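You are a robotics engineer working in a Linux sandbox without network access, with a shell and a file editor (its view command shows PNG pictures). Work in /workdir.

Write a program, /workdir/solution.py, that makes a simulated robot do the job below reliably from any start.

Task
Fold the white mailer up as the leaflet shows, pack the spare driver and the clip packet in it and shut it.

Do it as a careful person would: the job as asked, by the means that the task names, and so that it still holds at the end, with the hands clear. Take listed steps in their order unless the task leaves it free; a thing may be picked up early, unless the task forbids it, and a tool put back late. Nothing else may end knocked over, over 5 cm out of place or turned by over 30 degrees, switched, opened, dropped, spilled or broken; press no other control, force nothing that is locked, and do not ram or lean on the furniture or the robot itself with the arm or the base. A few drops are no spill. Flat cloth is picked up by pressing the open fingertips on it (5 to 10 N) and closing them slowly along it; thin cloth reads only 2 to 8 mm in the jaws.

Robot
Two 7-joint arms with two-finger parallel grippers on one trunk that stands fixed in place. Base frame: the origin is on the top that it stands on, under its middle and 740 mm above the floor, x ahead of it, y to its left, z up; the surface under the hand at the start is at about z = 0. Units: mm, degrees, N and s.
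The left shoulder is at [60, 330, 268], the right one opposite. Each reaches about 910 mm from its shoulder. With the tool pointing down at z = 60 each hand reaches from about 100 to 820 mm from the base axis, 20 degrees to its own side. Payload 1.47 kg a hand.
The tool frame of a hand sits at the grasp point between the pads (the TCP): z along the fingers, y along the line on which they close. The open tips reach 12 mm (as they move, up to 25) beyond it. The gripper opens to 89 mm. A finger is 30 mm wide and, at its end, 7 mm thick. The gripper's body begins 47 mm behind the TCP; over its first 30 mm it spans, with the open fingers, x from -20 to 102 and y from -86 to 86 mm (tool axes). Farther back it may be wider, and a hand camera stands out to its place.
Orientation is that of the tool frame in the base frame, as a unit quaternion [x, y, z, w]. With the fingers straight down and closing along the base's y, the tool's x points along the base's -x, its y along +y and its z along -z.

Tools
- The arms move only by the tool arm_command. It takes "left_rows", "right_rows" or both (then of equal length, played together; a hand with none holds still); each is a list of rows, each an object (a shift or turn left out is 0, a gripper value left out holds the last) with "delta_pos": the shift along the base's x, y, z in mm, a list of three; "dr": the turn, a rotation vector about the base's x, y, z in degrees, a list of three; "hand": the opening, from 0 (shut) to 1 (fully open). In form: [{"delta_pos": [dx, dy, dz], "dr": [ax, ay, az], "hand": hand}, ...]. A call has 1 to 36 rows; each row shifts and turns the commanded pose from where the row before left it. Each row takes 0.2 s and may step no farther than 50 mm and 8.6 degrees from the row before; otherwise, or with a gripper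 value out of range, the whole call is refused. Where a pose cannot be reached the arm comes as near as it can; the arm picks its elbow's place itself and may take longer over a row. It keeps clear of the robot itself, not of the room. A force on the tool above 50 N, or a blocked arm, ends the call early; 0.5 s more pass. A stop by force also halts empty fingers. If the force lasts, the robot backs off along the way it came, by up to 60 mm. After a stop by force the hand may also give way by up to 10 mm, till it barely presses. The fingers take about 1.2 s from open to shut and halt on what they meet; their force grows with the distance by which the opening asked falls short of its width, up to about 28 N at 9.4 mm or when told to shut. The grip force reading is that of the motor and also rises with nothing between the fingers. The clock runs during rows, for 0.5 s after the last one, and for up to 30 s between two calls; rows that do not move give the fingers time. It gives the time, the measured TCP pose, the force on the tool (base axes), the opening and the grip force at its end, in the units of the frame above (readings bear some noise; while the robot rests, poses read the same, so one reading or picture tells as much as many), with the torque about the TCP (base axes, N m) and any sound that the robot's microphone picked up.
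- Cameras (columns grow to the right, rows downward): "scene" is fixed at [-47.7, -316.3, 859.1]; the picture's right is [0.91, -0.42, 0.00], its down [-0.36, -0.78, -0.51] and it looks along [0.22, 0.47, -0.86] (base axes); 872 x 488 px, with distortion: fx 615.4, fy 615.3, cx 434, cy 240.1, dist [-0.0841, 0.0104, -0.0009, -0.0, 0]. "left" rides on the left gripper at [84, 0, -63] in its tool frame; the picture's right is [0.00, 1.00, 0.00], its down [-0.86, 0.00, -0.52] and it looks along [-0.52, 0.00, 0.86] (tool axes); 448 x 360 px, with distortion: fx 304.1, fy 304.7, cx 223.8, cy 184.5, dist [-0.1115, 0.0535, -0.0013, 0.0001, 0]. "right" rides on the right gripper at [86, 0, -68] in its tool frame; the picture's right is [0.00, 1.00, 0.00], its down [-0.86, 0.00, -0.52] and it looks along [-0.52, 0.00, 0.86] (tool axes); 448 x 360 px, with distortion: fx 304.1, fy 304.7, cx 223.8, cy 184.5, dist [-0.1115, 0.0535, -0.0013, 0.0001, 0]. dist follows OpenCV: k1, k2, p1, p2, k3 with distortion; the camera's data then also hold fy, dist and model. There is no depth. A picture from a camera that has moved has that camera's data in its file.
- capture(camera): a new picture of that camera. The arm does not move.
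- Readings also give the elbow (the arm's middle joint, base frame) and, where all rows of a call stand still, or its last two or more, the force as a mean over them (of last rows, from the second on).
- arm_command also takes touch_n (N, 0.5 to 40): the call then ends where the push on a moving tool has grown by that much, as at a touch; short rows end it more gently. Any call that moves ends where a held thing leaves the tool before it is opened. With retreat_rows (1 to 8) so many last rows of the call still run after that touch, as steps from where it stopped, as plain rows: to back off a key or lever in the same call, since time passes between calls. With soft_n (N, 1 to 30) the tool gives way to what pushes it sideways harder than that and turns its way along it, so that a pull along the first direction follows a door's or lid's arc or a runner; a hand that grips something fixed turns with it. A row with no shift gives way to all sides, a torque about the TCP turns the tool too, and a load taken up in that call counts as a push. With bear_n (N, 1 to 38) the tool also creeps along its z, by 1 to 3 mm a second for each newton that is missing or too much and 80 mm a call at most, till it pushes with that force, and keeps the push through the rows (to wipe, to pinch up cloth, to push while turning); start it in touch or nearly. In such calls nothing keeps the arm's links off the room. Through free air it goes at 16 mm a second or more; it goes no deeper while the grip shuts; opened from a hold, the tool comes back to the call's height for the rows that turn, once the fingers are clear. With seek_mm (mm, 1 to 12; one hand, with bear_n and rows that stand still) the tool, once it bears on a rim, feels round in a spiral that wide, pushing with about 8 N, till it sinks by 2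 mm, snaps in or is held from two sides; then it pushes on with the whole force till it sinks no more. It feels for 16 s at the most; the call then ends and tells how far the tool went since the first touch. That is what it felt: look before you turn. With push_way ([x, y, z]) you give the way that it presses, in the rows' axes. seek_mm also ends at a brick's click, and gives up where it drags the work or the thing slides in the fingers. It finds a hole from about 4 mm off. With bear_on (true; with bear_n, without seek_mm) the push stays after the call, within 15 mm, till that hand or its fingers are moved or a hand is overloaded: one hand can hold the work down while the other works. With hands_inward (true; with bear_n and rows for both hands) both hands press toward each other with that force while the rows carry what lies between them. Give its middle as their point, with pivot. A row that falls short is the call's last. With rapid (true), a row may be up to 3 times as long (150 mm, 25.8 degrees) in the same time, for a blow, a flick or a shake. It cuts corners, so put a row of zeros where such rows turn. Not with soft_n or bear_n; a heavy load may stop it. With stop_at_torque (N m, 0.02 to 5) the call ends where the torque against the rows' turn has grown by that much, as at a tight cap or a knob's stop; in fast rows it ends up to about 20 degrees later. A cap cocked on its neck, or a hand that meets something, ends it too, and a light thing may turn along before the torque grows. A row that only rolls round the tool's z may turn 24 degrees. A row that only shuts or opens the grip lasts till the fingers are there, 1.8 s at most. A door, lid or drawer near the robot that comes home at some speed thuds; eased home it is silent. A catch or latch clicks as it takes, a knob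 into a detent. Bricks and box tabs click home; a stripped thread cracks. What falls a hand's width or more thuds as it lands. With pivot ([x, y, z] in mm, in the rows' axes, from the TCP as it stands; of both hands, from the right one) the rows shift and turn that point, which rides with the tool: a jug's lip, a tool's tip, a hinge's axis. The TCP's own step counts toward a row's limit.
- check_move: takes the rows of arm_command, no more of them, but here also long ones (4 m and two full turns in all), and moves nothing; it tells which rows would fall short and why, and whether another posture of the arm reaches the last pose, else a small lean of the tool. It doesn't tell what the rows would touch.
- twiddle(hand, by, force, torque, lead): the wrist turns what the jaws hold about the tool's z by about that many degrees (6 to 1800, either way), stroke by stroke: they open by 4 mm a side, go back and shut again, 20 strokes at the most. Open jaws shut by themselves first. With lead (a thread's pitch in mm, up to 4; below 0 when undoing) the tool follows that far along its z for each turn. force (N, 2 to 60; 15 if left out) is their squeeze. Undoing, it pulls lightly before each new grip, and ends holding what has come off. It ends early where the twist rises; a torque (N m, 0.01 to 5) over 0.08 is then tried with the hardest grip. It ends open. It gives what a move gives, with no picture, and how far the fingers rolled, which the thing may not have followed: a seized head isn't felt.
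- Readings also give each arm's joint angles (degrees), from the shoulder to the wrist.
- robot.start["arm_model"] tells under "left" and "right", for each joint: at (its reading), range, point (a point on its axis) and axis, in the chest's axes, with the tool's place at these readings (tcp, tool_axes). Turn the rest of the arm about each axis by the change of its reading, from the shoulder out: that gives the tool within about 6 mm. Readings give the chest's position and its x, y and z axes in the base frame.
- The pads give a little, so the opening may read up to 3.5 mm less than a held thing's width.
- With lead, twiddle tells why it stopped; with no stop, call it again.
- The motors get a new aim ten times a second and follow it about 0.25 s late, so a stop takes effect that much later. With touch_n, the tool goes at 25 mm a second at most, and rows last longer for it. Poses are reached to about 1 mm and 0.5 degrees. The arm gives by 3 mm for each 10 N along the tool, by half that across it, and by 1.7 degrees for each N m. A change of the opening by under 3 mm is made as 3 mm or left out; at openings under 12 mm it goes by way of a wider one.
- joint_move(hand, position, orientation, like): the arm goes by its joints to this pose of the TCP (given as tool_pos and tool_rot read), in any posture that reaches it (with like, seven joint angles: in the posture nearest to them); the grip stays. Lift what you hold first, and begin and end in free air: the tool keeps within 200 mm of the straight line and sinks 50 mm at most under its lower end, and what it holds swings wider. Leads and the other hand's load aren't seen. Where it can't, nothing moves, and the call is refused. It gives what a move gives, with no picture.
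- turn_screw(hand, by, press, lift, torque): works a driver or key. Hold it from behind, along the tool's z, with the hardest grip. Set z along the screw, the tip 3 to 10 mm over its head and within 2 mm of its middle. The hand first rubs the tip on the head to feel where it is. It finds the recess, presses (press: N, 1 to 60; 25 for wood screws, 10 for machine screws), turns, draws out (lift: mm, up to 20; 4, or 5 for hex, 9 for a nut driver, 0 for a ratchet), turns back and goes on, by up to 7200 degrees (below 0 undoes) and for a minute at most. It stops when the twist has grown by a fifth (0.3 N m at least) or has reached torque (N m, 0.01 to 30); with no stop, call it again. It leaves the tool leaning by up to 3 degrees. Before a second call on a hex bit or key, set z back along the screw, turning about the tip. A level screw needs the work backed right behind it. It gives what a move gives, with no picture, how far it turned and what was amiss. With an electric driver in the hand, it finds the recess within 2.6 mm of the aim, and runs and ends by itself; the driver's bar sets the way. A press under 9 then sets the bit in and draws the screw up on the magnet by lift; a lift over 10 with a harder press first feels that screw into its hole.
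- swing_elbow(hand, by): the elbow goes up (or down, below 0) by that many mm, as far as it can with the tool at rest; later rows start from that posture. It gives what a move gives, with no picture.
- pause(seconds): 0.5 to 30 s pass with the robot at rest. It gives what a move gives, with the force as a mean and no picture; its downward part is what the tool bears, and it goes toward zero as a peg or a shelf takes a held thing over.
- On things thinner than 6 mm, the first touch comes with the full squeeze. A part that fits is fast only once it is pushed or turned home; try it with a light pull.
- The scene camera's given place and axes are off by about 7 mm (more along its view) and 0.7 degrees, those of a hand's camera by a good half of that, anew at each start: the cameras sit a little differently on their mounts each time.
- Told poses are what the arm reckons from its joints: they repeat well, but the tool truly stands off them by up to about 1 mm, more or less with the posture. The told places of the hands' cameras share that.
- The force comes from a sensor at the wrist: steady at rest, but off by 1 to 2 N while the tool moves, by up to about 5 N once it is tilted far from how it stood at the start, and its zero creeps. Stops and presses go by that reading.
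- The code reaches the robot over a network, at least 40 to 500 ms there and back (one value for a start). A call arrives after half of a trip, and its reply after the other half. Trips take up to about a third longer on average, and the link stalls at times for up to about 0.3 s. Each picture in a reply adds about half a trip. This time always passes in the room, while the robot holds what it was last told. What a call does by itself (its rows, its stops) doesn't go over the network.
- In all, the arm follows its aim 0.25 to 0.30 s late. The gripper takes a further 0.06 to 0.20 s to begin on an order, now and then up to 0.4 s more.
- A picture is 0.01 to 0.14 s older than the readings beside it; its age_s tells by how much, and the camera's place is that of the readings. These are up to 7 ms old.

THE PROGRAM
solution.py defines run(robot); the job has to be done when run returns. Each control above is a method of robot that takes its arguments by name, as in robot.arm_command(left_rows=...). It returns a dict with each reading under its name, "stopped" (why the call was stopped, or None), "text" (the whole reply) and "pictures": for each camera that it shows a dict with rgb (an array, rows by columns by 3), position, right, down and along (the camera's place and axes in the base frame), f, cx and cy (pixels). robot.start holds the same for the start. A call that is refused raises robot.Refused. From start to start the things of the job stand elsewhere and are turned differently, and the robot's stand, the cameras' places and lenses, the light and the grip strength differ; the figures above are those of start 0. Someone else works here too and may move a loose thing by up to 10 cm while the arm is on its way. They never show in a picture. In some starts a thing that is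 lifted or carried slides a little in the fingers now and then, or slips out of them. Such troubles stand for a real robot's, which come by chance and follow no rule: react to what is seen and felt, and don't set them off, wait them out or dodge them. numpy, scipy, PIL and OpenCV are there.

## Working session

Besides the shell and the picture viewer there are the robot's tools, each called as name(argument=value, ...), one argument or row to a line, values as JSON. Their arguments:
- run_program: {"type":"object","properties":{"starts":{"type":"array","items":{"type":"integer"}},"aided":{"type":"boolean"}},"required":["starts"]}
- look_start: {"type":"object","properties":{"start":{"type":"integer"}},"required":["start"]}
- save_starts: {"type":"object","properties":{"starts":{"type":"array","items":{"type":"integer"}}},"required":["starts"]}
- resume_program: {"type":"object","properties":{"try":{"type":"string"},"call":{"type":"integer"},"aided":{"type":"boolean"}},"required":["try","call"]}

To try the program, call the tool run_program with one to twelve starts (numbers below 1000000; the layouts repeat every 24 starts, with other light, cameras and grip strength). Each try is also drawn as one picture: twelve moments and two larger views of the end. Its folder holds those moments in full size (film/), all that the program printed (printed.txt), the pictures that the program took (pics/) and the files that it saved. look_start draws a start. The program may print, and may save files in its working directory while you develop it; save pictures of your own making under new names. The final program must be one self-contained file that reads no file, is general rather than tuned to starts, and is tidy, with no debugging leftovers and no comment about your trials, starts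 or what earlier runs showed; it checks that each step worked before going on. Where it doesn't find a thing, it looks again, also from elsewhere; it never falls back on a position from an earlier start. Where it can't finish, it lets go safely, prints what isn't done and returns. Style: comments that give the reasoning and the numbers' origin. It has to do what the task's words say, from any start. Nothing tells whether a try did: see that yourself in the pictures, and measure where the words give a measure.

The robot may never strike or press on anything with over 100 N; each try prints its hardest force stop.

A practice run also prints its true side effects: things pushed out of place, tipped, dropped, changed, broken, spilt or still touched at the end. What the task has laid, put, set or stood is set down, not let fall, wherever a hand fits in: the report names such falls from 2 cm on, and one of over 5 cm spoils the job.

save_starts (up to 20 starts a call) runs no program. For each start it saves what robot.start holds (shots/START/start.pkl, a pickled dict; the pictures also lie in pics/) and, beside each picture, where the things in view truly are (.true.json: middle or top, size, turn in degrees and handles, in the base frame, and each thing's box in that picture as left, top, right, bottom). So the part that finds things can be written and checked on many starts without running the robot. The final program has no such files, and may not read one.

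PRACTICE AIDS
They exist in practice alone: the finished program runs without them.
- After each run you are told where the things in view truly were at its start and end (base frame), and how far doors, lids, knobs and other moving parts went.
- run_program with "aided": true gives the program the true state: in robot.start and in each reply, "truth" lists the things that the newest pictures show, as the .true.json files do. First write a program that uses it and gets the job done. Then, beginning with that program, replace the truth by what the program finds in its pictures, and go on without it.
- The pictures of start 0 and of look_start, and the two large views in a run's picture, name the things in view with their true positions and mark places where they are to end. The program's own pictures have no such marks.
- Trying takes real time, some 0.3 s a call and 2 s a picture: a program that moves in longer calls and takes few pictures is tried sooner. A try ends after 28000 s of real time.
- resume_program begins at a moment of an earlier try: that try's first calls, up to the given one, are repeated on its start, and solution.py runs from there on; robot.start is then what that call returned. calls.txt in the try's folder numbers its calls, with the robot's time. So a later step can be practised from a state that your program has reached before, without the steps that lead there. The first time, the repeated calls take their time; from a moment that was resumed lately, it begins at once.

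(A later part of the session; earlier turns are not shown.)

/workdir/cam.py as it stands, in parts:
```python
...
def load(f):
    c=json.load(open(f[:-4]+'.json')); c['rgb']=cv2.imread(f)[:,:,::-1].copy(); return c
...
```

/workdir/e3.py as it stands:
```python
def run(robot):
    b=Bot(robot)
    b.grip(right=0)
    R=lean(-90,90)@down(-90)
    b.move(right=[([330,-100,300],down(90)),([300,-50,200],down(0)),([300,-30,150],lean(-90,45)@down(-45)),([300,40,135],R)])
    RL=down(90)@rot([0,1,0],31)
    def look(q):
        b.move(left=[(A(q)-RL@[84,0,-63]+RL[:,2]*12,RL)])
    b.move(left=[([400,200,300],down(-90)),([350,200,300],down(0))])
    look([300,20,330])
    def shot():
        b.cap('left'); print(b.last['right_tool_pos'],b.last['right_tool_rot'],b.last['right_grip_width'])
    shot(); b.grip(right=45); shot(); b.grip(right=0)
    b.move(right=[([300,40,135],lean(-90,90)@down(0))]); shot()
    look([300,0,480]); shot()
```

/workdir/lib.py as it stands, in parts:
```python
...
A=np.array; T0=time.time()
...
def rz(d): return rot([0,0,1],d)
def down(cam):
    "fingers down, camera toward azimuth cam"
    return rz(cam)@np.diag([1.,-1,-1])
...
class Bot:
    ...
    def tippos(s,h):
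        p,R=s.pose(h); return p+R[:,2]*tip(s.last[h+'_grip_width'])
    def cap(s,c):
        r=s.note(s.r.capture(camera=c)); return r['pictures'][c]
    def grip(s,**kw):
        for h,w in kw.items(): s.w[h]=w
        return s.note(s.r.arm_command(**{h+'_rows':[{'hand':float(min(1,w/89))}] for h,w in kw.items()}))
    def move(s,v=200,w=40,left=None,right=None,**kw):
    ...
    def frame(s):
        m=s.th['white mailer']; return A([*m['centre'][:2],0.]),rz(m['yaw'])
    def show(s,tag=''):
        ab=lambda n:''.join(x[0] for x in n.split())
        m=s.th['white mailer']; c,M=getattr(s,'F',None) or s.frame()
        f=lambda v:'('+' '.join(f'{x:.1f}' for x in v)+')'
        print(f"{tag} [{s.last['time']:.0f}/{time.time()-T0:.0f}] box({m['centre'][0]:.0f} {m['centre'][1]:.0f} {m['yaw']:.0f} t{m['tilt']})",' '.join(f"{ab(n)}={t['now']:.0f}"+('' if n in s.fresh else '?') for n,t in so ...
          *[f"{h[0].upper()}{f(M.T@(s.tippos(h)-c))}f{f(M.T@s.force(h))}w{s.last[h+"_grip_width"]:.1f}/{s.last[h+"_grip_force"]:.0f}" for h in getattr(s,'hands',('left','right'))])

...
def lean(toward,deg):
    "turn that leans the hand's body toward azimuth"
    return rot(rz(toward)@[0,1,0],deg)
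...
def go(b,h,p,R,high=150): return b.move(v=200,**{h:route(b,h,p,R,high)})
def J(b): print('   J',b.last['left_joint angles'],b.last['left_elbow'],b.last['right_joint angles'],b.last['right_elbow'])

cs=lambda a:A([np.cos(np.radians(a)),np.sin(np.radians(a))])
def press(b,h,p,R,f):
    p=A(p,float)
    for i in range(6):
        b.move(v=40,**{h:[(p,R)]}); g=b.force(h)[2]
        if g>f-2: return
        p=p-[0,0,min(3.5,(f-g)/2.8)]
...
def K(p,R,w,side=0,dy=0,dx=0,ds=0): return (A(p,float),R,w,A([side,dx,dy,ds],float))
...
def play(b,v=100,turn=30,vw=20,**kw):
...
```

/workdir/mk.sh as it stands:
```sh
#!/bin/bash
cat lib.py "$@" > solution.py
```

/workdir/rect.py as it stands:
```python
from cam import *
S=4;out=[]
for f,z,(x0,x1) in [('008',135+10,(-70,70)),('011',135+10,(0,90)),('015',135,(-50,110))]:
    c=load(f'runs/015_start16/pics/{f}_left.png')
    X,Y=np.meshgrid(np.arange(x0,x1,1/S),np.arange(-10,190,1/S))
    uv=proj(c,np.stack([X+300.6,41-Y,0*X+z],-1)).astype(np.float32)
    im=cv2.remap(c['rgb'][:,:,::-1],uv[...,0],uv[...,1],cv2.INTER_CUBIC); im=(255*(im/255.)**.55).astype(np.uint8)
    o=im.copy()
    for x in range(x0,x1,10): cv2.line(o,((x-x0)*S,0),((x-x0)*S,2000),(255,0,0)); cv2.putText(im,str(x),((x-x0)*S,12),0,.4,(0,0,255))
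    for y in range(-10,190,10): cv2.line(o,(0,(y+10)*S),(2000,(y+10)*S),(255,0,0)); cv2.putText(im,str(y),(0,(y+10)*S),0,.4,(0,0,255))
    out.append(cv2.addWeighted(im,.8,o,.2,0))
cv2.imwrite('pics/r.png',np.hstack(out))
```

```bash
cd /workdir && cat > e4.py <<'E'
def run(robot):
    b=Bot(robot); b.w={'left':45,'right':0}; b.hands=['right']; h='right'
    c,M=b.F=b.frame(); P=lambda *q:c+M@A(q,float)
    go(b,'left',(200,600,250),down(60),250)
    R0=M@down(180)   # tool y = +Y
    def S(y,z,l,w): return K(P(0,y,z),M@lean(-90,l)@down(180),w,-1,-6.5)
    b.grip(right=66)
    y0=266-66-6.5
    go(b,h,P(0,y0+39.5,25),R0); J(b)
    play(b,right=[S(y0,8,-2,66),S(y0,3,-2,66)],v=40); b.show('touch')
    be=dict(bear_n=32,push_way=[0,0,-1])
    play(b,right=[S(y0,-14,-2,66)],v=40); b.show('press'); print(b.last['right_torque'])
    play(b,right=[S(y0,-19,-2,66)],v=40); b.show('press'); print(b.last['right_torque'])
    play(b,right=[S(y0+4,-19,-2,50)],v=40); b.show('close'); print(b.last['right_torque']); b.cap('right')
    for l in (5,12,25,35):
        play(b,right=[S(y0+4,-19,l,50)],turn=15); b.show(l); print(b.last['right_torque'])
    b.cap('right'); J(b)
    play(b,right=[S(y0+1,-4,35,70),S(y0+1,-4,0,70)],turn=25); b.show('rel'); b.cap('right')
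E
./mk.sh e4.py
```

```text
(no output)
```

resume_program(
  try="013_start24",
  call=10,
  aided=true,
)

```text
start 24: the program ran to its end; ended at 51 s after 15 calls; force stops 0; side effects: spares box flap is still touched; picture: runs/018_start24/film.png
truly, at the start (base frame, mm): white mailer middle [70.0, 152.0, 2.0], turned -85.0 degrees; spare driver middle [203.0, 370.0, 11.0], turned -82.0 degrees; clip packet middle [217.0, -117.0, 9.0], turned -59.0 degrees; leaflet middle [486.0, 128.0, 133.0], turned -81.0 degrees; white mailer tuck flap middle [304.0, 173.0, 2.0], turned to -0.0 degrees (shut 90.0, open 0.0); white mailer right lid wing middle [237.0, 72.0, 2.0], turned to 0.0 degrees (shut 90.0, open 0.0); white mailer lid middle [229.0, 167.0, 2.0], turned to -0.0 degrees (shut 90.0, open 0.0)
truly, at the end (base frame, mm): white mailer middle [52.0, 149.0, 2.0], turned -84.0 degrees; spare driver middle [203.0, 370.0, 11.0], turned -82.0 degrees; white mailer tuck flap middle [286.0, 172.0, 3.0], turned to 4.0 degrees (shut 90.0, open 0.0); white mailer lid middle [211.0, 165.0, 2.0], turned to -1.6 degrees (shut 90.0, open 0.0); white mailer left lid wing middle [202.0, 259.0, 2.0], turned to 0.2 degrees (shut 90.0, open 0.0); white mailer right lid wing middle [220.0, 70.0, 2.0], turned to 0.2 degrees (shut 90.0, open 0.0); white mailer back wall middle [133.0, 157.0, 3.0], turned to 0.1 degrees (shut 90.0, open 0.0); leaflet middle [486.0, 128.0, 133.0], turned -81.0 degrees; white mailer left back ear middle [121.0, 258.0, 3.0], turned to 0.0 degrees (shut 90.0, open 0.0); white mailer right back ear middle [141.0, 56.0, 3.0], turned to 0.0 degrees (shut 90.0, open 0.0); white mailer left outer wall middle [41.0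, 264.0, 2.0], turned to -0.0 degrees (shut 90.0, open 0.0); white mailer right outer wall middle [63.0, 35.0, 2.0], turned to 0.0 degrees (shut 90.0, open 0.0); white mailer left wall top middle [38.0, 299.0, 2.0], turned to 0.0 degrees (shut 90.0, open 0.0); white mailer right wall top middle [67.0, 0.0, 2.0], turned to 0.0 degrees (shut 90.0, open 0.0); white mailer left inner wall middle [35.0, 332.0, 2.0], turned to 0.0 degrees (shut 90.0, open 0.0); white mailer right inner wall middle [70.0, -33.0, 2.0], turned to 0.0 degrees (shut 90.0, open 0.0)
truly, parts that move: white mailer tuck flap turns from 90 (shut) to 0 (open) degrees: -0 at the start, -0 to 29.8 on the way, 4 at the end; white mailer right lid wing turns from 90 (shut) to 0 (open) degrees: 0 at the start, 0 to 0.2 on the way, 0.2 at the end; white mailer lid turns from 90 (shut) to 0 (open) degrees: -0 at the start, -1.6 to -0 on the way, -1.6 at the end; white mailer left lid wing turns from 90 (shut) to 0 (open) degrees: 0 at the start, 0 to 0.2 on the way, 0.2 at the end; white mailer left back ear turns from 90 (shut) to 0 (open) degrees: 0 at the start, 0 to 0 on the way, 0 at the end; white mailer back wall turns from 90 (shut) to 0 (open) degrees: -0 at the start, -0 to 0.1 on the way, 0.1 at the end; white mailer right inner wall turns from 90 (shut) to 0 (open) degrees: -0 at the start, -0 to -0 on the way, 0 at the end; white mailer left outer wall turns from 90 (shut) to 0 (open) degrees: -0 at the start, -0 to -0 on the way, -0 at the end
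   J [-29.8, -38.6, -25.5, 139.6, -16.0, 76.9, 13.5] [-78.1, 277.1, 526.0] [41.8, 33.3, 24.9, 106.6, -19.5, 44.3, -17.8] [194.9, -180.1, 487.0]
touch [37/10] box(70 152 -85 t0)  R(-0.6 233.5 3.2)f(-0.3 0.2 0.0)w65.5/0
press [39/14] box(71 154 -85 t0)  R(-2.6 234.9 0.5)f(7.3 -3.4 24.5)w70.3/11
[-0.33, 0.37, 0.01]
press [40/15] box(73 155 -85 t0)  R(-3.6 235.1 0.1)f(9.9 -4.7 31.6)w72.5/15
[-0.42, 0.41, 0.0]
close [42/17] box(73 155 -85 t0)  R(-3.8 235.8 1.1)f(7.0 2.7 29.2)w60.8/24
[-0.39, 0.65, 0.07]
5 [43/20] box(73 155 -85 t0) tf=7 R(-3.8 235.9 4.6)f(5.7 4.0 28.1)w60.4/22
[-0.44, 0.83, -0.07]
12 [44/23] box(73 155 -85 t0) tf=15 R(-4.3 237.6 8.7)f(4.2 6.9 28.0)w55.6/20
[-0.39, 0.61, -0.03]
25 [46/25] box(72 155 -85 t0) tf=26 R(-4.6 235.2 13.3)f(2.2 7.8 24.4)w58.0/21
[-0.13, 0.34, 0.01]
35 [48/28] box(65 155 -85 t0) tf=30 R(-4.2 230.1 13.5)f(-1.0 7.0 18.1)w58.3/18
[-0.17, 0.2, 0.03]
   J [-29.8, -38.6, -25.5, 139.6, -16.0, 76.9, 13.5] [-77.9, 277.0, 526.1] [75.7, 29.8, -1.8, 116.4, -61.6, 36.6, 31.6] [109.0, -145.1, 496.3]
rel [51/33] box(52 149 -84 t0) tf=4 R(-1.3 235.2 0.4)f(1.3 -2.2 6.7)w71.5/2
```

```bash
cd /workdir && cat > e5.py <<'E'
def run(robot):
    b=Bot(robot); b.w={'left':45,'right':0}
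    c,M=b.F=b.frame(); P=lambda *q:c+M@A(q,float)
    RH=M@lean(-20,25)@down(90)
    RL=M@lean(90,5)@down(180)
    go(b,'right',P(15,150,15),RH); press(b,'right',P(15,150,-6),RH,26); b.show('hold')
    go(b,'left',P(-10,268-22.5,15),RL); J(b)
    def B(u,z,l=5,w=45): return K(P(-10,206.7+u,z),M@lean(90,l)@down(180),w,1)
    play(b,left=[B(61,3),B(61,-1)],v=40); b.show('table')
    play(b,left=[B(52,-1)],v=40); b.show('edge')
    play(b,left=[B(48,-1)],v=40); b.show('edge')
    for a in (7,15,30,45,60):
        play(b,left=[B(48*cs(t)[0],48*cs(t)[1]-1) for t in (a-4,a)],v=40); b.show(a)
    play(b,left=[B(40,42),B(54,34)],v=40); b.show('rel')
    play(b,left=[B(56,12)],v=40); b.show('low')
    play(b,left=[B(44,14),B(20,28),B(8,28)],v=40); b.show('up')
    c,M=b.F=b.frame(); R=M@down(180)
    play(b,left=[B(1.5,28,0)],v=40); b.show('up')
    play(b,left=[B(1.5,28,0,3)],v=40); b.grip(left=0); b.show('pinch')
    b.move(right=[(P(60,148,60),None),(P(150,160,120),None)]); b.cap('scene')
    # carry
    q=M.T@(b.tippos('left')-c); Rq=M.T@b.cmd['left'][1]
    c,M=b.F=A([140,0,0.]),rz(-90)
    b.move(right=[(P(250,100,120),None)])
    b.move(left=[(P(*q)+[0,0,1],M@Rq)],v=100); b.show('carried')
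    RH=M@lean(0,25)@down(90)
    go(b,'right',P(135,20,15),RH,100); press(b,'right',P(135,20,0),RH,15); b.show('hold'); J(b)
    def C(a,t):
        "chain at a, flap at t (absolute)"
        y,z=A([49,1.5])+157.7*cs(a)+(q[2]-1.5)*cs(t); return (P(q[0],y,z),M@lean(90,90-t)@down(180))
    for a0,a1 in [(0,10),(10,30),(30,60),(60,90)]:
        b.move(left=[C(a,90) for a in range(a0+10,a1+1,10)],v=100); b.show(a1)
    for t in [75,60,45]:
        b.move(left=[C(90,t)]); b.show(t); print(b.last['left_torque'])
E
./mk.sh e5.py
```

```text
(no output)
```

resume_program(
  try="013_start24",
  call=10,
  aided=true,
)

```text
start 24: the program ran to its end; ended at 82 s after 36 calls; force stops 0; side effects: spares box is still touched; spares box flap is still touched; picture: runs/019_start24/film.png
truly, at the start (base frame, mm): white mailer middle [70.0, 152.0, 2.0], turned -85.0 degrees; spare driver middle [203.0, 370.0, 11.0], turned -82.0 degrees; clip packet middle [217.0, -117.0, 9.0], turned -59.0 degrees; leaflet middle [486.0, 128.0, 133.0], turned -81.0 degrees; white mailer tuck flap middle [304.0, 173.0, 2.0], turned to -0.0 degrees (shut 90.0, open 0.0); white mailer right lid wing middle [237.0, 72.0, 2.0], turned to 0.0 degrees (shut 90.0, open 0.0); white mailer lid middle [229.0, 167.0, 2.0], turned to -0.0 degrees (shut 90.0, open 0.0)
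truly, at the end (base frame, mm): white mailer middle [39.0, 3.0, 25.0], turned -90.0 degrees; spare driver middle [203.0, 370.0, 11.0], turned -82.0 degrees; white mailer inside top [42.0, 3.0, 28.0], turned -90.0 degrees; white mailer tuck flap middle [209.0, 4.0, 179.0], turned to -5.5 degrees (shut 90.0, open 0.0); white mailer right lid wing middle [165.0, -90.0, 118.0], turned to -14.8 degrees (shut 90.0, open 0.0); white mailer lid middle [160.0, 4.0, 122.0], turned to 7.5 degrees (shut 90.0, open 0.0); white mailer left lid wing middle [160.0, 99.0, 121.0], turned to 0.2 degrees (shut 90.0, open 0.0); white mailer right back ear middle [107.0, -98.0, 62.0], turned to 0.2 degrees (shut 90.0, open 0.0); white mailer back wall middle [108.0, 4.0, 63.0], turned to 25.6 degrees (shut 90.0, open 0.0); white mailer left back ear middle [107.0, 105.0, 62.0], turned to 0.2 degrees (shut 90.0, open 0.0); white mailer right outer wall middle [39.0, -112.0, 25.0], turned to -0.6 degrees (shut 90.0, open 0.0); white mailer right wall top middle [40.0, -147.0, 25.0], turned to 0.0 degrees (shut 90.0, open 0.0); white mailer right inner wall middle [40.0, -181.0, 25.0], turned to 0.0 degrees (shut 90.0, open 0.0); white mailer left outer wall middle [39.0, 118.0, 25.0], turned to -0.6 degrees (shut 90.0, open 0.0); white mailer left wall top middle [39.0, 153.0, 25.0], turned to 0.0 degrees (shut 90.0, open 0.0); leaflet middle [486.0, 128.0, 133.0], turned -81.0 degrees
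truly, parts that move: white mailer tuck flap turns from 90 (shut) to 0 (open) degrees: -0 at the start, -5.5 to 88.8 on the way, -5.5 at the end; white mailer right lid wing turns from 90 (shut) to 0 (open) degrees: 0 at the start, -14.8 to 0.3 on the way, -14.8 at the end; white mailer lid turns from 90 (shut) to 0 (open) degrees: -0 at the start, -0 to 10.6 on the way, 7.5 at the end; white mailer left lid wing turns from 90 (shut) to 0 (open) degrees: 0 at the start, 0 to 0.2 on the way, 0.2 at the end; white mailer left back ear turns from 90 (shut) to 0 (open) degrees: 0 at the start, 0 to 0.2 on the way, 0.2 at the end; white mailer back wall turns from 90 (shut) to 0 (open) degrees: -0 at the start, -0.1 to 25.6 on the way, 25.6 at the end; white mailer right inner wall turns from 90 (shut) to 0 (open) degrees: -0 at the start, -0 to -0 on the way, 0 at the end; white mailer left outer wall turns from 90 (shut) to 0 (open) degrees: -0 at the start, -0.6 to 0.1 on the way, -0.6 at the end
egrees)"]
carried [68/71] box(140 4 -90 t0) tf=88 L(-12.0 207.0 27.4)f(-0.1 0.8 1.1)w3.1/7 R(105.6 99.9 119.7)f(-0.3 0.1 -0.2)w0.0/22
   ! ["right hand out of reach, approached as far as the arm can: row 2 (row 2: the arm would meet the robot's body; short by 28.0 mm and 3.0 degrees)"]
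   ! ["right hand out of reach, approached as far as the arm can: row 1 (row 1: the arm would meet the robot's body; short by 8.0 mm and 0.0 degrees)"]
   ! ["right hand out of reach, approached as far as the arm can: row 1 (row 1: the arm would meet the robot's body; short by 8.0 mm and 0.0 degrees)"]
   ! ["right hand out of reach, approached as far as the arm can: row 1 (row 1: the arm would meet the robot's body; short by 8.0 mm and 0.0 degrees)"]
   ! ["right hand out of reach, approached as far as the arm can: row 1 (row 1: the arm would meet the robot's body; short by 8.0 mm and 0.0 degrees)"]
   ! ["right hand out of reach, approached as far as the arm can: row 1 (row 1: the arm would meet the robot's body; short by 8.0 mm and 0.0 degrees)"]
   ! ["right hand out of reach, approached as far as the arm can: row 1 (row 1: the arm would meet the robot's body; short by 8.0 mm and 0.0 degrees)"]
hold [73/81] box(139 4 -90 t0) tf=89 L(-12.4 206.6 27.3)f(-0.1 0.8 1.1)w3.1/6 R(105.6 99.8 119.7)f(-0.3 0.1 -0.3)w0.0/23
   J [-9.0, 18.9, 55.6, 136.2, -26.7, 36.1, 157.3] [187.9, 306.1, 536.1] [-123.5, 55.3, 158.6, 180.3, -6.8, 31.9, 40.8] [-42.1, -518.2, 475.0]
10 [74/84] box(139 4 -90 t2) bw=3 l=4 tf=80 L(-12.7 204.5 53.0)f(-0.2 0.1 -0.1)w2.9/6 R(105.6 99.8 119.6)f(-0.2 0.2 -0.3)w0.0/23
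30 [76/87] box(127 3 -90 t12) bw=3 l=4 tf=71 L(-12.1 185.7 104.8)f(0.1 0.5 -0.1)w2.9/6 R(105.6 99.8 119.6)f(-0.2 0.1 -0.2)w0.0/23
60 [78/91] box(85 2 -89 t23) bw=3 l=4 rlw=-11 tf=60 L(-12.4 128.3 162.8)f(-1.0 1.9 -0.8)w3.1/6 R(105.6 99.6 119.9)f(0.3 -1.0 0.5)w0.0/23
90 [79/95] box(40 3 -90 t19) bw=24 fw=10 l=11 rlw=-15 tf=38 L(-12.3 49.6 184.4)f(-0.4 2.6 0.1)w3.1/6 R(105.6 99.7 119.5)f(-0.2 0.1 -0.3)w0.0/22
75 [80/98] box(39 3 -90 t19) bw=25 fw=10? l=9 rlw=-15 tf=24 L(-12.3 56.0 183.3)f(-0.1 1.7 -1.7)w3.1/6 R(105.5 99.9 119.8)f(-0.2 0.1 -0.3)w0.0/22
[0.13, -0.03, -0.02]
60 [81/100] box(39 3 -90 t19) bw=25 fw=10? l=8 rlw=-15 tf=10 L(-12.6 62.3 180.6)f(-0.3 2.3 -1.8)w3.1/6 R(105.5 99.8 119.8)f(-0.2 0.1 -0.3)w0.0/22
[0.23, 0.01, -0.06]
45 [82/102] box(39 3 -90 t18) bw=26 fw=10? l=8 rlw=-15 tf=-6 L(-12.6 67.2 177.0)f(0.3 1.6 -2.8)w3.1/6 R(105.6 99.9 119.8)f(-0.2 0.1 -0.4)w0.0/23
[0.17, 0.09, -0.08]
```

```bash
cd /workdir && head -22 runs/019_start24/printed.txt | cut -c1-260; cut -c1-100 runs/019_start24/calls.txt | tail -40
```

```text
   ! off right [ 0.5  1.6 10.5]
   ! off right [ 0.5  1.7 12.1]
hold [33/8] box(70 153 -85 t0)  L(-124.3 271.9 250.5)f(0.0 0.2 -0.2)w45.1/0 R(13.0 150.7 4.6)f(9.8 -1.6 25.0)w0.0/22
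   J [-16.8, -8.5, 47.9, 160.0, 18.4, 31.7, 109.4] [63.1, 290.1, 563.1] [64.8, 21.7, -2.1, 139.8, -42.7, -9.1, 101.8] [129.1, -188.9, 521.0]
table [38/15] box(70 153 -85 t0)  L(-9.8 247.1 2.2)f(-0.8 0.6 4.3)w45.1/1 R(12.8 150.7 4.6)f(9.3 -1.4 24.7)w0.0/22
edge [39/17] box(70 153 -85 t0)  L(-9.8 240.7 2.8)f(-0.4 6.7 2.2)w46.0/3 R(12.8 150.7 4.6)f(9.2 -2.7 24.4)w0.0/22
edge [40/19] box(69 154 -85 t0)  L(-10.4 239.3 2.9)f(-2.9 12.5 -0.2)w46.8/5 R(12.2 149.8 4.8)f(8.3 -4.0 23.6)w0.0/23
7 [41/20] box(68 154 -85 t0) tf=5 L(-10.9 237.6 7.6)f(-5.6 11.1 -0.5)w47.2/5 R(11.6 148.8 4.9)f(5.7 -4.2 23.0)w0.0/23
15 [42/22] box(68 154 -85 t0) tf=12 L(-11.0 236.4 14.9)f(-4.9 10.8 -0.5)w46.8/6 R(11.6 148.7 4.8)f(6.0 -3.4 23.3)w0.0/23
30 [43/25] box(68 154 -85 t0) tf=25 L(-10.5 232.3 26.5)f(-3.3 10.7 1.2)w46.8/6 R(11.6 148.6 4.8)f(6.0 -3.4 23.4)w0.0/23
45 [44/27] box(68 154 -85 t0) tf=39 L(-10.6 224.9 37.7)f(-4.6 11.3 4.8)w47.2/6 R(11.6 148.6 4.8)f(6.1 -3.5 23.3)w0.0/23
60 [45/29] box(68 154 -85 t0) tf=52 L(-10.5 215.4 46.8)f(-6.0 10.4 8.0)w47.2/6 R(11.5 148.7 4.8)f(6.1 -3.5 23.3)w0.0/23
rel [47/32] box(68 154 -85 t0) tf=22 L(-10.6 238.5 35.3)f(0.1 0.2 0.0)w45.1/0 R(11.5 148.6 4.8)f(6.0 -3.6 23.4)w0.0/23
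low [48/33] box(68 154 -85 t0) tf=22 L(-10.9 240.5 13.4)f(0.2 0.4 -0.1)w45.1/0 R(11.5 148.6 4.8)f(6.0 -3.5 23.3)w0.0/22
up [50/37] box(68 154 -85 t0) tf=76 L(-10.8 194.2 30.8)f(0.9 3.1 1.3)w45.6/2 R(11.4 148.7 4.8)f(5.9 -3.4 23.2)w0.0/22
up [51/38] box(66 153 -84 t0) tf=78 L(-8.6 194.0 33.3)f(-4.4 21.5 8.9)w45.6/1 R(12.9 148.5 5.4)f(8.3 -12.5 16.0)w0.0/23
pinch [60/49] box(66 154 -84 t0) tf=87 L(-11.7 206.5 27.0)f(0.0 -2.0 0.0)w4.0/7 R(12.6 148.5 4.9)f(4.3 -5.7 22.9)w0.0/23
   ! ["right hand out of reach, approached as far as the arm can: row 4 (row 4: the arm would meet the robot's body; short by 29.0 mm and 0.0 degrees)"]
carried [68/71] box(140 4 -90 t0) tf=88 L(-12.0 207.0 27.4)f(-0.1 0.8 1.1)w3.1/7 R(105.6 99.9 119.7)f(-0.3 0.1 -0.2)w0.0/22
   ! ["right hand out of reach, approached as far as the arm can: row 2 (row 2: the arm would meet the robot's body; short by 28.0 mm and 3.0 degrees)"]
   ! ["right hand out of reach, approached as far as the arm can: row 1 (row 1: the arm would meet the robot's body; short by 8.0 mm and 0.0 degrees)"]
   ! ["right hand out of reach, approached as far as the arm can: row 1 (row 1: the arm would meet the robot's body; short by 8.0 mm and 0.0 degrees)"]
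7 18.0 s arm_command
8 24.0 s arm_command
9 25.3 s joint_move
10 26.4 s joint_move
11 30.6 s arm_command
12 31.8 s arm_command
13 32.6 s arm_command
14 36.6 s arm_command
15 37.8 s arm_command
16 38.8 s arm_command
17 39.6 s arm_command
18 40.6 s arm_command
19 41.6 s arm_command
20 42.8 s arm_command
21 43.9 s arm_command
22 45.1 s arm_command
23 46.9 s arm_command
24 48.1 s arm_command
25 50.3 s arm_command
26 51.2 s arm_command
27 54.5 s arm_command
28 60.1 s arm_command
29 62.4 s arm_command
30 62.5 s capture
31 64.8 s arm_command
32 67.6 s arm_command
33 68.6 s arm_command
34 69.4 s arm_command
35 70.2 s arm_command
36 71.0 s arm_command
37 71.8 s arm_command
38 72.5 s arm_command
39 73.3 s arm_command
40 74.3 s arm_command
41 75.7 s arm_command
42 77.6 s arm_command
43 79.4 s arm_command
44 80.4 s arm_command
45 81.4 s arm_command
46 82.4 s arm_command
```

View /workdir/runs/019_start24/film.png

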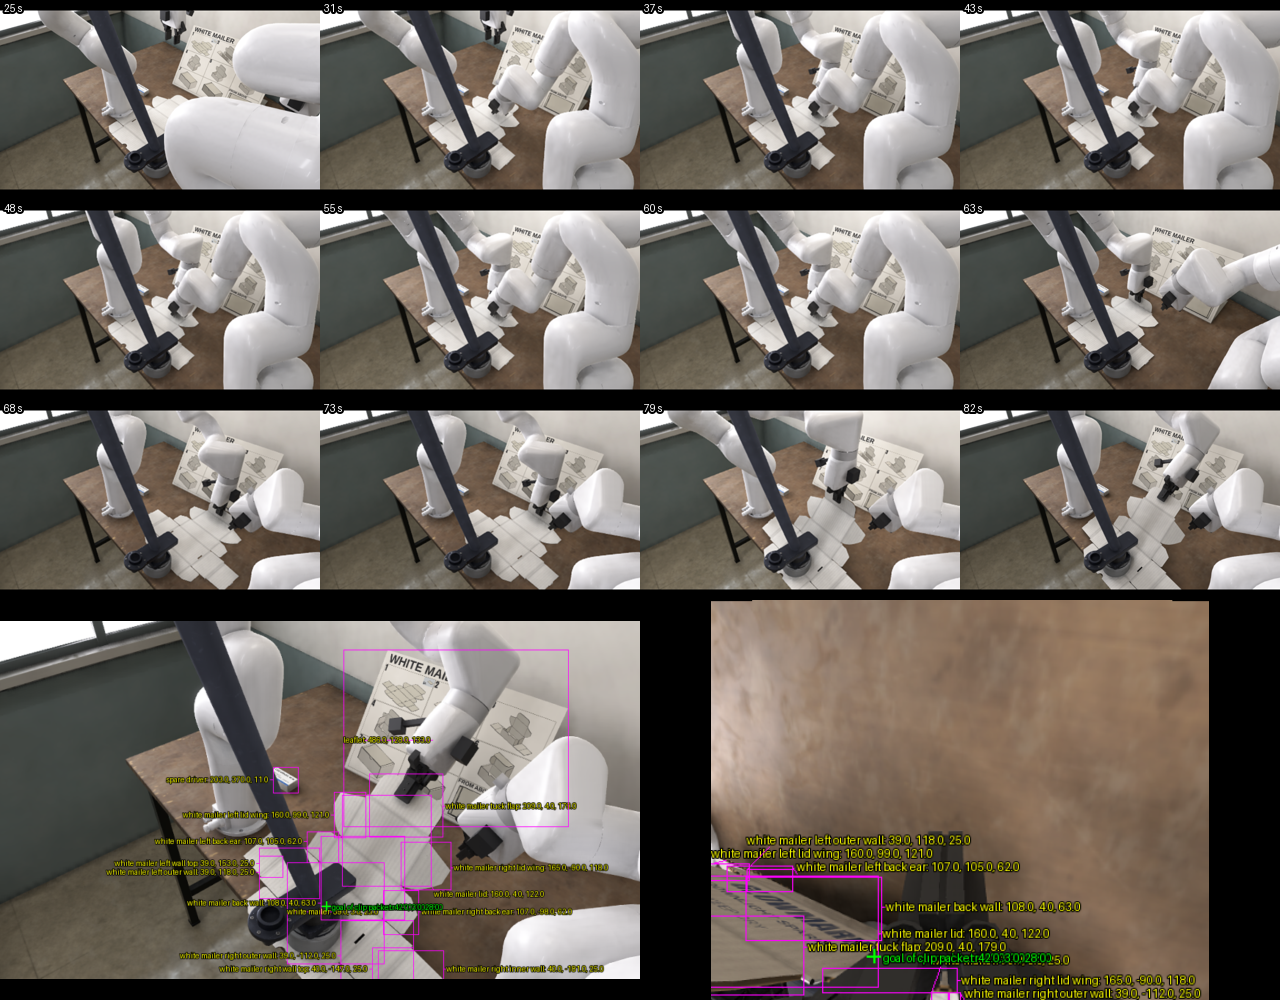

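```bash
cd /workdir
mkdir -p old && mv e1.py e2.py e3.py e4.py e5.py lib.py survey.py parts.py rect.py old/
cat > core.py <<'E'
import itertools
import re
from collections import namedtuple

import cv2
import numpy as np
from scipy import ndimage
from scipy.optimize import least_squares
from scipy.spatial.distance import cdist
from scipy.spatial.transform import Rotation

HANDS = ('left', 'right')
OTHER = {'left': 'right', 'right': 'left'}
UP = np.array([0.0, 0.0, 1.0])
OPEN = 89.0             # widest opening of a gripper
ROW_TIME = 0.2


class Trouble(Exception):
    """A step did not give the result that the next one needs."""


# ------------------------------------------------------------------ geometry

def vec(*v):
    return np.array(v, float)


def cos(deg):
    return np.cos(np.radians(deg))


def sin(deg):
    return np.sin(np.radians(deg))


def wrap(deg):
    return (deg + 180) % 360 - 180


def azimuth(v):
    return np.degrees(np.arctan2(v[1], v[0]))


def heading(deg):
    return vec(cos(deg), sin(deg), 0)


def turn(rotvec):
    """Rotation matrix of a rotation vector in degrees."""
    return cv2.Rodrigues(np.radians(np.asarray(rotvec, float)))[0]


def turn_between(a, b):
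    """Rotation vector, in degrees, that takes attitude a to attitude b."""
    return Rotation.from_matrix(b @ a.T).as_rotvec(degrees=True)


def attitude(camera, toward=0, lean=0):
    """Fingers down, the camera on the side of azimuth `camera`, the wrist leaning to azimuth `toward`."""
    return turn(heading(toward + 90) * lean) @ turn(UP * camera) @ np.diag([1.0, -1.0, -1.0])


def fingertip(width, side=0):
    """Tool coordinates of a pad's lower edge (side +-1) or of the point between both (side 0).

    The fingers swing on 55 mm links, so they reach 25 mm past the TCP when nearly shut and 12 mm when open.
    """
    return vec(0, side * width / 2, np.sqrt(55 ** 2 - (width / 2 - 9) ** 2) - 29.9)


class Way(namedtuple('Way', 'point rot width side', defaults=(0, 0))):
    """A waypoint: place of the fingertip named by `side`, attitude and opening of a hand."""

    @property
    def tcp(self):
        return self.point - self.rot @ fingertip(self.width, self.side)

    def by(self, side):
        """The same pose, told by another fingertip."""
        return Way(self.tcp + self.rot @ fingertip(self.width, side), self.rot, self.width, side)

    def shifted(self, step):
        return self._replace(point=self.point + step)

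    def at_height(self, z):
        return self.shifted(UP * (z - self.point[2]))


class Frame(namedtuple('Frame', 'x y yaw mirror', defaults=(1,))):
    """A frame on the table. With mirror -1 its x runs the other way, so one motion serves both sides."""

    def at(self, x, y, z=0.0):
        return vec(self.x, self.y, z) + heading(self.yaw) * x * self.mirror + heading(self.yaw + 90) * y

    def place(self, points):
        return (points * vec(self.mirror, 1, 1)) @ turn(UP * self.yaw).T + vec(self.x, self.y, 0)

    def local(self, points):
        return (points - vec(self.x, self.y, 0)) @ turn(UP * self.yaw) * vec(self.mirror, 1, 1)

    def bearing(self, deg):
        return self.yaw + (deg if self.mirror > 0 else 180 - deg)

    def side(self, mirror):
        return self._replace(mirror=mirror)

    def way(self, x, y, z, camera, toward=0, lean=0, width=0, pad=None):
        """Waypoint in this frame; `pad` is the azimuth of the finger whose pad is to be at the point."""
        rot = attitude(self.bearing(camera), self.bearing(toward), lean)
        side = 0 if pad is None else np.sign(rot[:, 1] @ heading(self.bearing(pad)))
        return Way(self.at(x, y, z), rot, width, side)


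# ------------------------------------------------------------------ the arms

class Arm:
    """Kinematics of one arm, to choose postures and to tell beforehand whether a pose has room."""

    def __init__(self, model, chest):
        self.zero = np.array(model['at'])
        self.limits = np.array(model['range'])
        self.points = np.array(model['point']) + chest
        self.axes = np.array(model['axis'])
        self.tcp = np.array(model['tcp']) + chest
        self.rot = Rotation.from_matrix(np.array(model['tool_axes']).T).as_matrix()
        self.shoulder = self.points[1]

    def forward(self, joints):
        """Points and axes of the joints, place and attitude of the tool."""
        rot, shift, points, axes = np.eye(3), np.zeros(3), [], []
        for point, axis, angle in zip(self.points, self.axes, joints - self.zero):
            points.append(rot @ point + shift)
            axes.append(rot @ axis)
            rot = rot @ turn(axis * angle)
            shift = points[-1] - rot @ point
        return np.array(points), np.array(axes), rot @ self.tcp + shift, rot @ self.rot

    def solve(self, way, joints=None):
        """Joint angles for a waypoint, or None: nearest to `joints`, else with the elbow straight up."""
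        free = np.ones(7)
        if joints is None:
            out = azimuth(way.tcp - way.rot[:, 2] * 250 - self.shoulder)
            joints = vec(out, 10, 0, 135, 0, 40, wrap(out - azimuth(way.rot[:, 0]))) * JOINT_SIGNS
            free[2] = 0
        for _ in range(30):
            points, axes, tcp, rot = self.forward(joints)
            miss = np.r_[(way.tcp - tcp) / 300, np.radians(turn_between(rot, way.rot))]
            if np.abs(miss).max() < 1e-3:
                return joints
            slope = np.c_[np.cross(axes, tcp - points) / 300, axes].T * free
            step = np.degrees(slope.T @ np.linalg.solve(slope @ slope.T + 1e-4 * np.eye(6), miss))
            joints = np.clip(joints + step * min(1, 25 / np.abs(step).max()), *self.limits.T)
        return None

    def balls(self, joints, width):
        """The arm and its hand as balls (x, y, z, radius); the first four are its fixed column."""
        points, axes, tcp, rot = self.forward(joints)
        wrist = points[5]
        knee = wrist + axes[4] * (axes[4] @ (points[3] - wrist))
        head = tcp - rot[:, 2] * 247
        links = ((self.shoulder * vec(1, 1, 0), self.shoulder, 65, 4), (self.shoulder, points[3], 60, 5),
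                 (knee, wrist, 50, 7), (wrist, head, 50, 3), (head, tcp - rot[:, 2] * 125, 42, 4))
        arm = [np.c_[np.linspace(a, b, n), np.full(n, r)] for a, b, r, n in links]
        return np.vstack(arm + [hand_balls(Way(tcp + rot @ fingertip(width), rot, width))])


JOINT_SIGNS = vec(1, 1, 1, 1, 1, 1, 1)


def hand_balls(way):
    """Fingers, knuckles, body and camera of a gripper as balls, sized from its drawing and its pictures."""
    half = way.width / 2
    rows = [(x, s * y, back, r) for s in (-1, 1) for x, y, back, r in (
        (-9, half + 3, 7, 7), (9, half + 3, 7, 7), (0, half + 4, 28, 16), (0, half + 18, 52, 16),
        (0, 38 + 0.85 * half, 68, 13), (0, 28, 92, 25), (0, 25, 122, 32))]
    rows += [(50, 0, 115, 18), (88, 0, 92, 26)]
    rows = np.array(rows)
    return np.c_[way.by(0).point + (rows[:, :3] * vec(1, 1, -1)) @ way.rot.T, rows[:, 3]]


def gap(a, b):
    """Least distance between two sets of balls."""
    return (cdist(a[:, :3], b[:, :3]) - a[:, 3:] - b[:, 3]).min()


class Body:
    """Moves the hands along waypoints and keeps the latest readings."""

    def __init__(self, robot):
        self.robot = robot
        self.reading = robot.start
        chest = np.array(robot.start['chest position'])
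        self.arm = {h: Arm(robot.start['arm_model'][h], chest) for h in HANDS}
        self.aim = {h: self.measured(h) for h in HANDS}     # where the hands are meant to be
        self.told = dict(self.aim)                          # where the robot counts its rows from

    def measured(self, hand):
        rot = Rotation.from_quat(self.reading[hand + '_tool_rot']).as_matrix()
        width = self.width(hand)
        return Way(self.reading[hand + '_tool_pos'] + rot @ fingertip(width), rot, width)

    def width(self, hand):
        return float(np.clip(self.reading[hand + '_grip_width'], 0, OPEN))

    def force(self, hand):
        return np.array(self.reading[hand + '_contact_force'])

    def joints(self, hand):
        return np.array(self.reading[hand + '_joint angles'])

    def move(self, paths, speed=150, spin=40, **options):
        """Play the waypoints of one or both hands together, at `speed` mm/s and `spin` degrees/s at most."""
        poses = {h: [self.aim[h]] for h in HANDS}
        for i in range(max(map(len, paths.values()))):
            legs, count = {}, 1
            for h in HANDS:
                end = paths[h][min(i, len(paths[h]) - 1)] if h in paths else self.aim[h]
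                begin = poses[h][-1].by(end.side)
                legs[h] = begin, end, turn_between(begin.rot, end.rot)
                seconds = max(np.linalg.norm(end.point - begin.point) / speed,
                              np.linalg.norm(legs[h][2]) / spin, abs(end.width - begin.width) / 40)
                count = max(count, int(np.ceil(seconds / ROW_TIME - 1e-6)))
            for h, (begin, end, twist) in legs.items():
                poses[h] += [Way(begin.point + (end.point - begin.point) * t, turn(twist * t) @ begin.rot,
                                 begin.width + (end.width - begin.width) * t, end.side)
                             for t in np.arange(1, count + 1) / count]
        self.play({h: p[1:] for h, p in poses.items()}, options)

    def play(self, poses, options):
        done, total, restarts = 0, len(poses['left']), 0
        while done < total:
            rows = {h: self.rows(self.told[h], poses[h][done:done + 36]) for h in HANDS}
            busy = [h for h in HANDS if any(rows[h])] or HANDS[:1]
            still = {'delta_pos': [0, 0, 0]}
            self.reading = self.robot.arm_command(
                **{h + '_rows': [row or still for row in rows[h]] for h in busy}, **options)
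            text = self.reading['text']
            stop = re.search(r'stopped in row (\d+)', text)
            done += int(stop.group(1)) if stop else len(rows['left'])
            self.aim = {h: poses[h][done - 1] for h in HANDS}
            self.told = dict(self.aim)
            if not self.reading['stopped'] and 'out of reach' not in text:
                continue
            # After any stop the robot counts on from the measured poses of both hands.
            self.told = {h: self.measured(h) for h in HANDS}
            restarts += 1
            if 'left the tool' in text and restarts < 6:
                # Also reported when a flap merely slides off a finger; the steps check their results.
                done -= 1
                continue
            self.aim = {h: Way(w.tcp + w.rot @ fingertip(self.aim[h].width), w.rot, self.aim[h].width)
                        for h, w in self.told.items()}
            raise Trouble(self.reading['stopped'] or 'a pose is out of reach')

    @staticmethod
    def rows(last, poses):
        rows = []
        for pose in poses:
            step, twist, row = pose.tcp - last.tcp, turn_between(last.rot, pose.rot), {}
            if max(np.abs(step).max(), np.abs(twist).max()) > 1e-6:
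                row.update(delta_pos=step.tolist(), dr=twist.tolist())
            if abs(pose.width - last.width) > 1e-6:
                row['hand'] = float(np.clip(pose.width / OPEN, 0, 1))
            rows.append(row)
            last = pose
        return rows

    def go(self, hand, *ways, **options):
        self.move({hand: ways}, **options)

    def grip(self, hand, width):
        """Open or shut the fingers where the hand stands; gives the opening that they came to."""
        self.reading = self.robot.arm_command(**{hand + '_rows': [{'hand': width / OPEN}]})
        if self.reading['stopped']:
            self.told = {h: self.measured(h) for h in HANDS}
        for book in (self.aim, self.told):
            way = book[hand]
            book[hand] = Way(way.tcp + way.rot @ fingertip(width), way.rot, width)
        return self.width(hand)

    def wait(self, seconds):
        self.reading = self.robot.pause(seconds=seconds)

    def push(self, hand, direction, newtons, limit, free):
        """Advance until the hand pushes that hard, `limit` mm at most; `free` is its force reading in free air.

        Arm and fingers give by about 1 mm for every 2 to 3 N, so steps of a third of the lack don't overshoot.
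        """
        gone = 0
        while True:
            lack = newtons - (free - self.force(hand)) @ direction
            if lack < 0.15 * newtons or gone >= limit:
                return lack < 0.15 * newtons
            step = np.clip(lack / 2.8, 1, 7)
            self.go(hand, self.aim[hand].shifted(direction * step), speed=35)
            gone += step

    def swing(self, hand, way):
        """Go by the joints, in free air, which also undoes the drift of the elbow."""
        joints = self.arm[hand].solve(way)
        if joints is None:
            raise Trouble('a pose is out of reach')
        try:
            self.reading = self.robot.joint_move(hand=hand, position=way.tcp.tolist(), like=joints.tolist(),
                                                 orientation=Rotation.from_matrix(way.rot).as_quat().tolist())
        except self.robot.Refused as refusal:
            raise Trouble(str(refusal)) from refusal
        width = self.aim[hand].width
        self.aim[hand] = self.told[hand] = Way(way.tcp + way.rot @ fingertip(width), way.rot, width)
E
cat > t_ik.py <<'E'
from core import *
import pickle
s=pickle.load(open('shots/0/start.pkl','rb'))
A={h:Arm(s['arm_model'][h],np.array(s['chest position'])) for h in HANDS}
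np.set_printoptions(precision=1,suppress=True)
for h,q in [('right',[41.8, 33.3, 24.9, 106.6, -19.5, 44.3, -17.8]),('left',[-29.8, -38.6, -25.5, 139.6, -16.0, 76.9, 13.5]),('left',[6,-30,0,140,0,70,0])]:
    p,a,t,R=A[h].forward(np.array(q)); print(t,p[3],R[:,0],R[:,2])
print(s['arm_model']['right']['axis'],s['arm_model']['right']['at'])
E
python3 t_ik.py
```

```text
[302.2 172.5  45.8] [ 194.9 -179.8  486.8] [-0.1  1.  -0. ] [ 0. -0. -1.]
[199.9 600.3 273.1] [-77.7 277.2 526.6] [ 0.5  0.9 -0. ] [-0. -0. -1.]
[381.5 296.3 256.9] [-40.5 340.6 548. ] [ 1.  -0.1  0. ] [ 0. -0. -1.]
[[0.0, 0.0, 1.0], [-0.3873, 0.9219, 0.0], [0.3273, 0.1375, 0.9349], [-0.6485, 0.7523, 0.1164], [0.7096, 0.6528, -0.2652], [-0.6768, 0.7362, 0.001], [0.0, 0.0014, -1.0]] [22.79, 20.8, 19.14, 85.75, -6.87, 74.57, -137.4]
```

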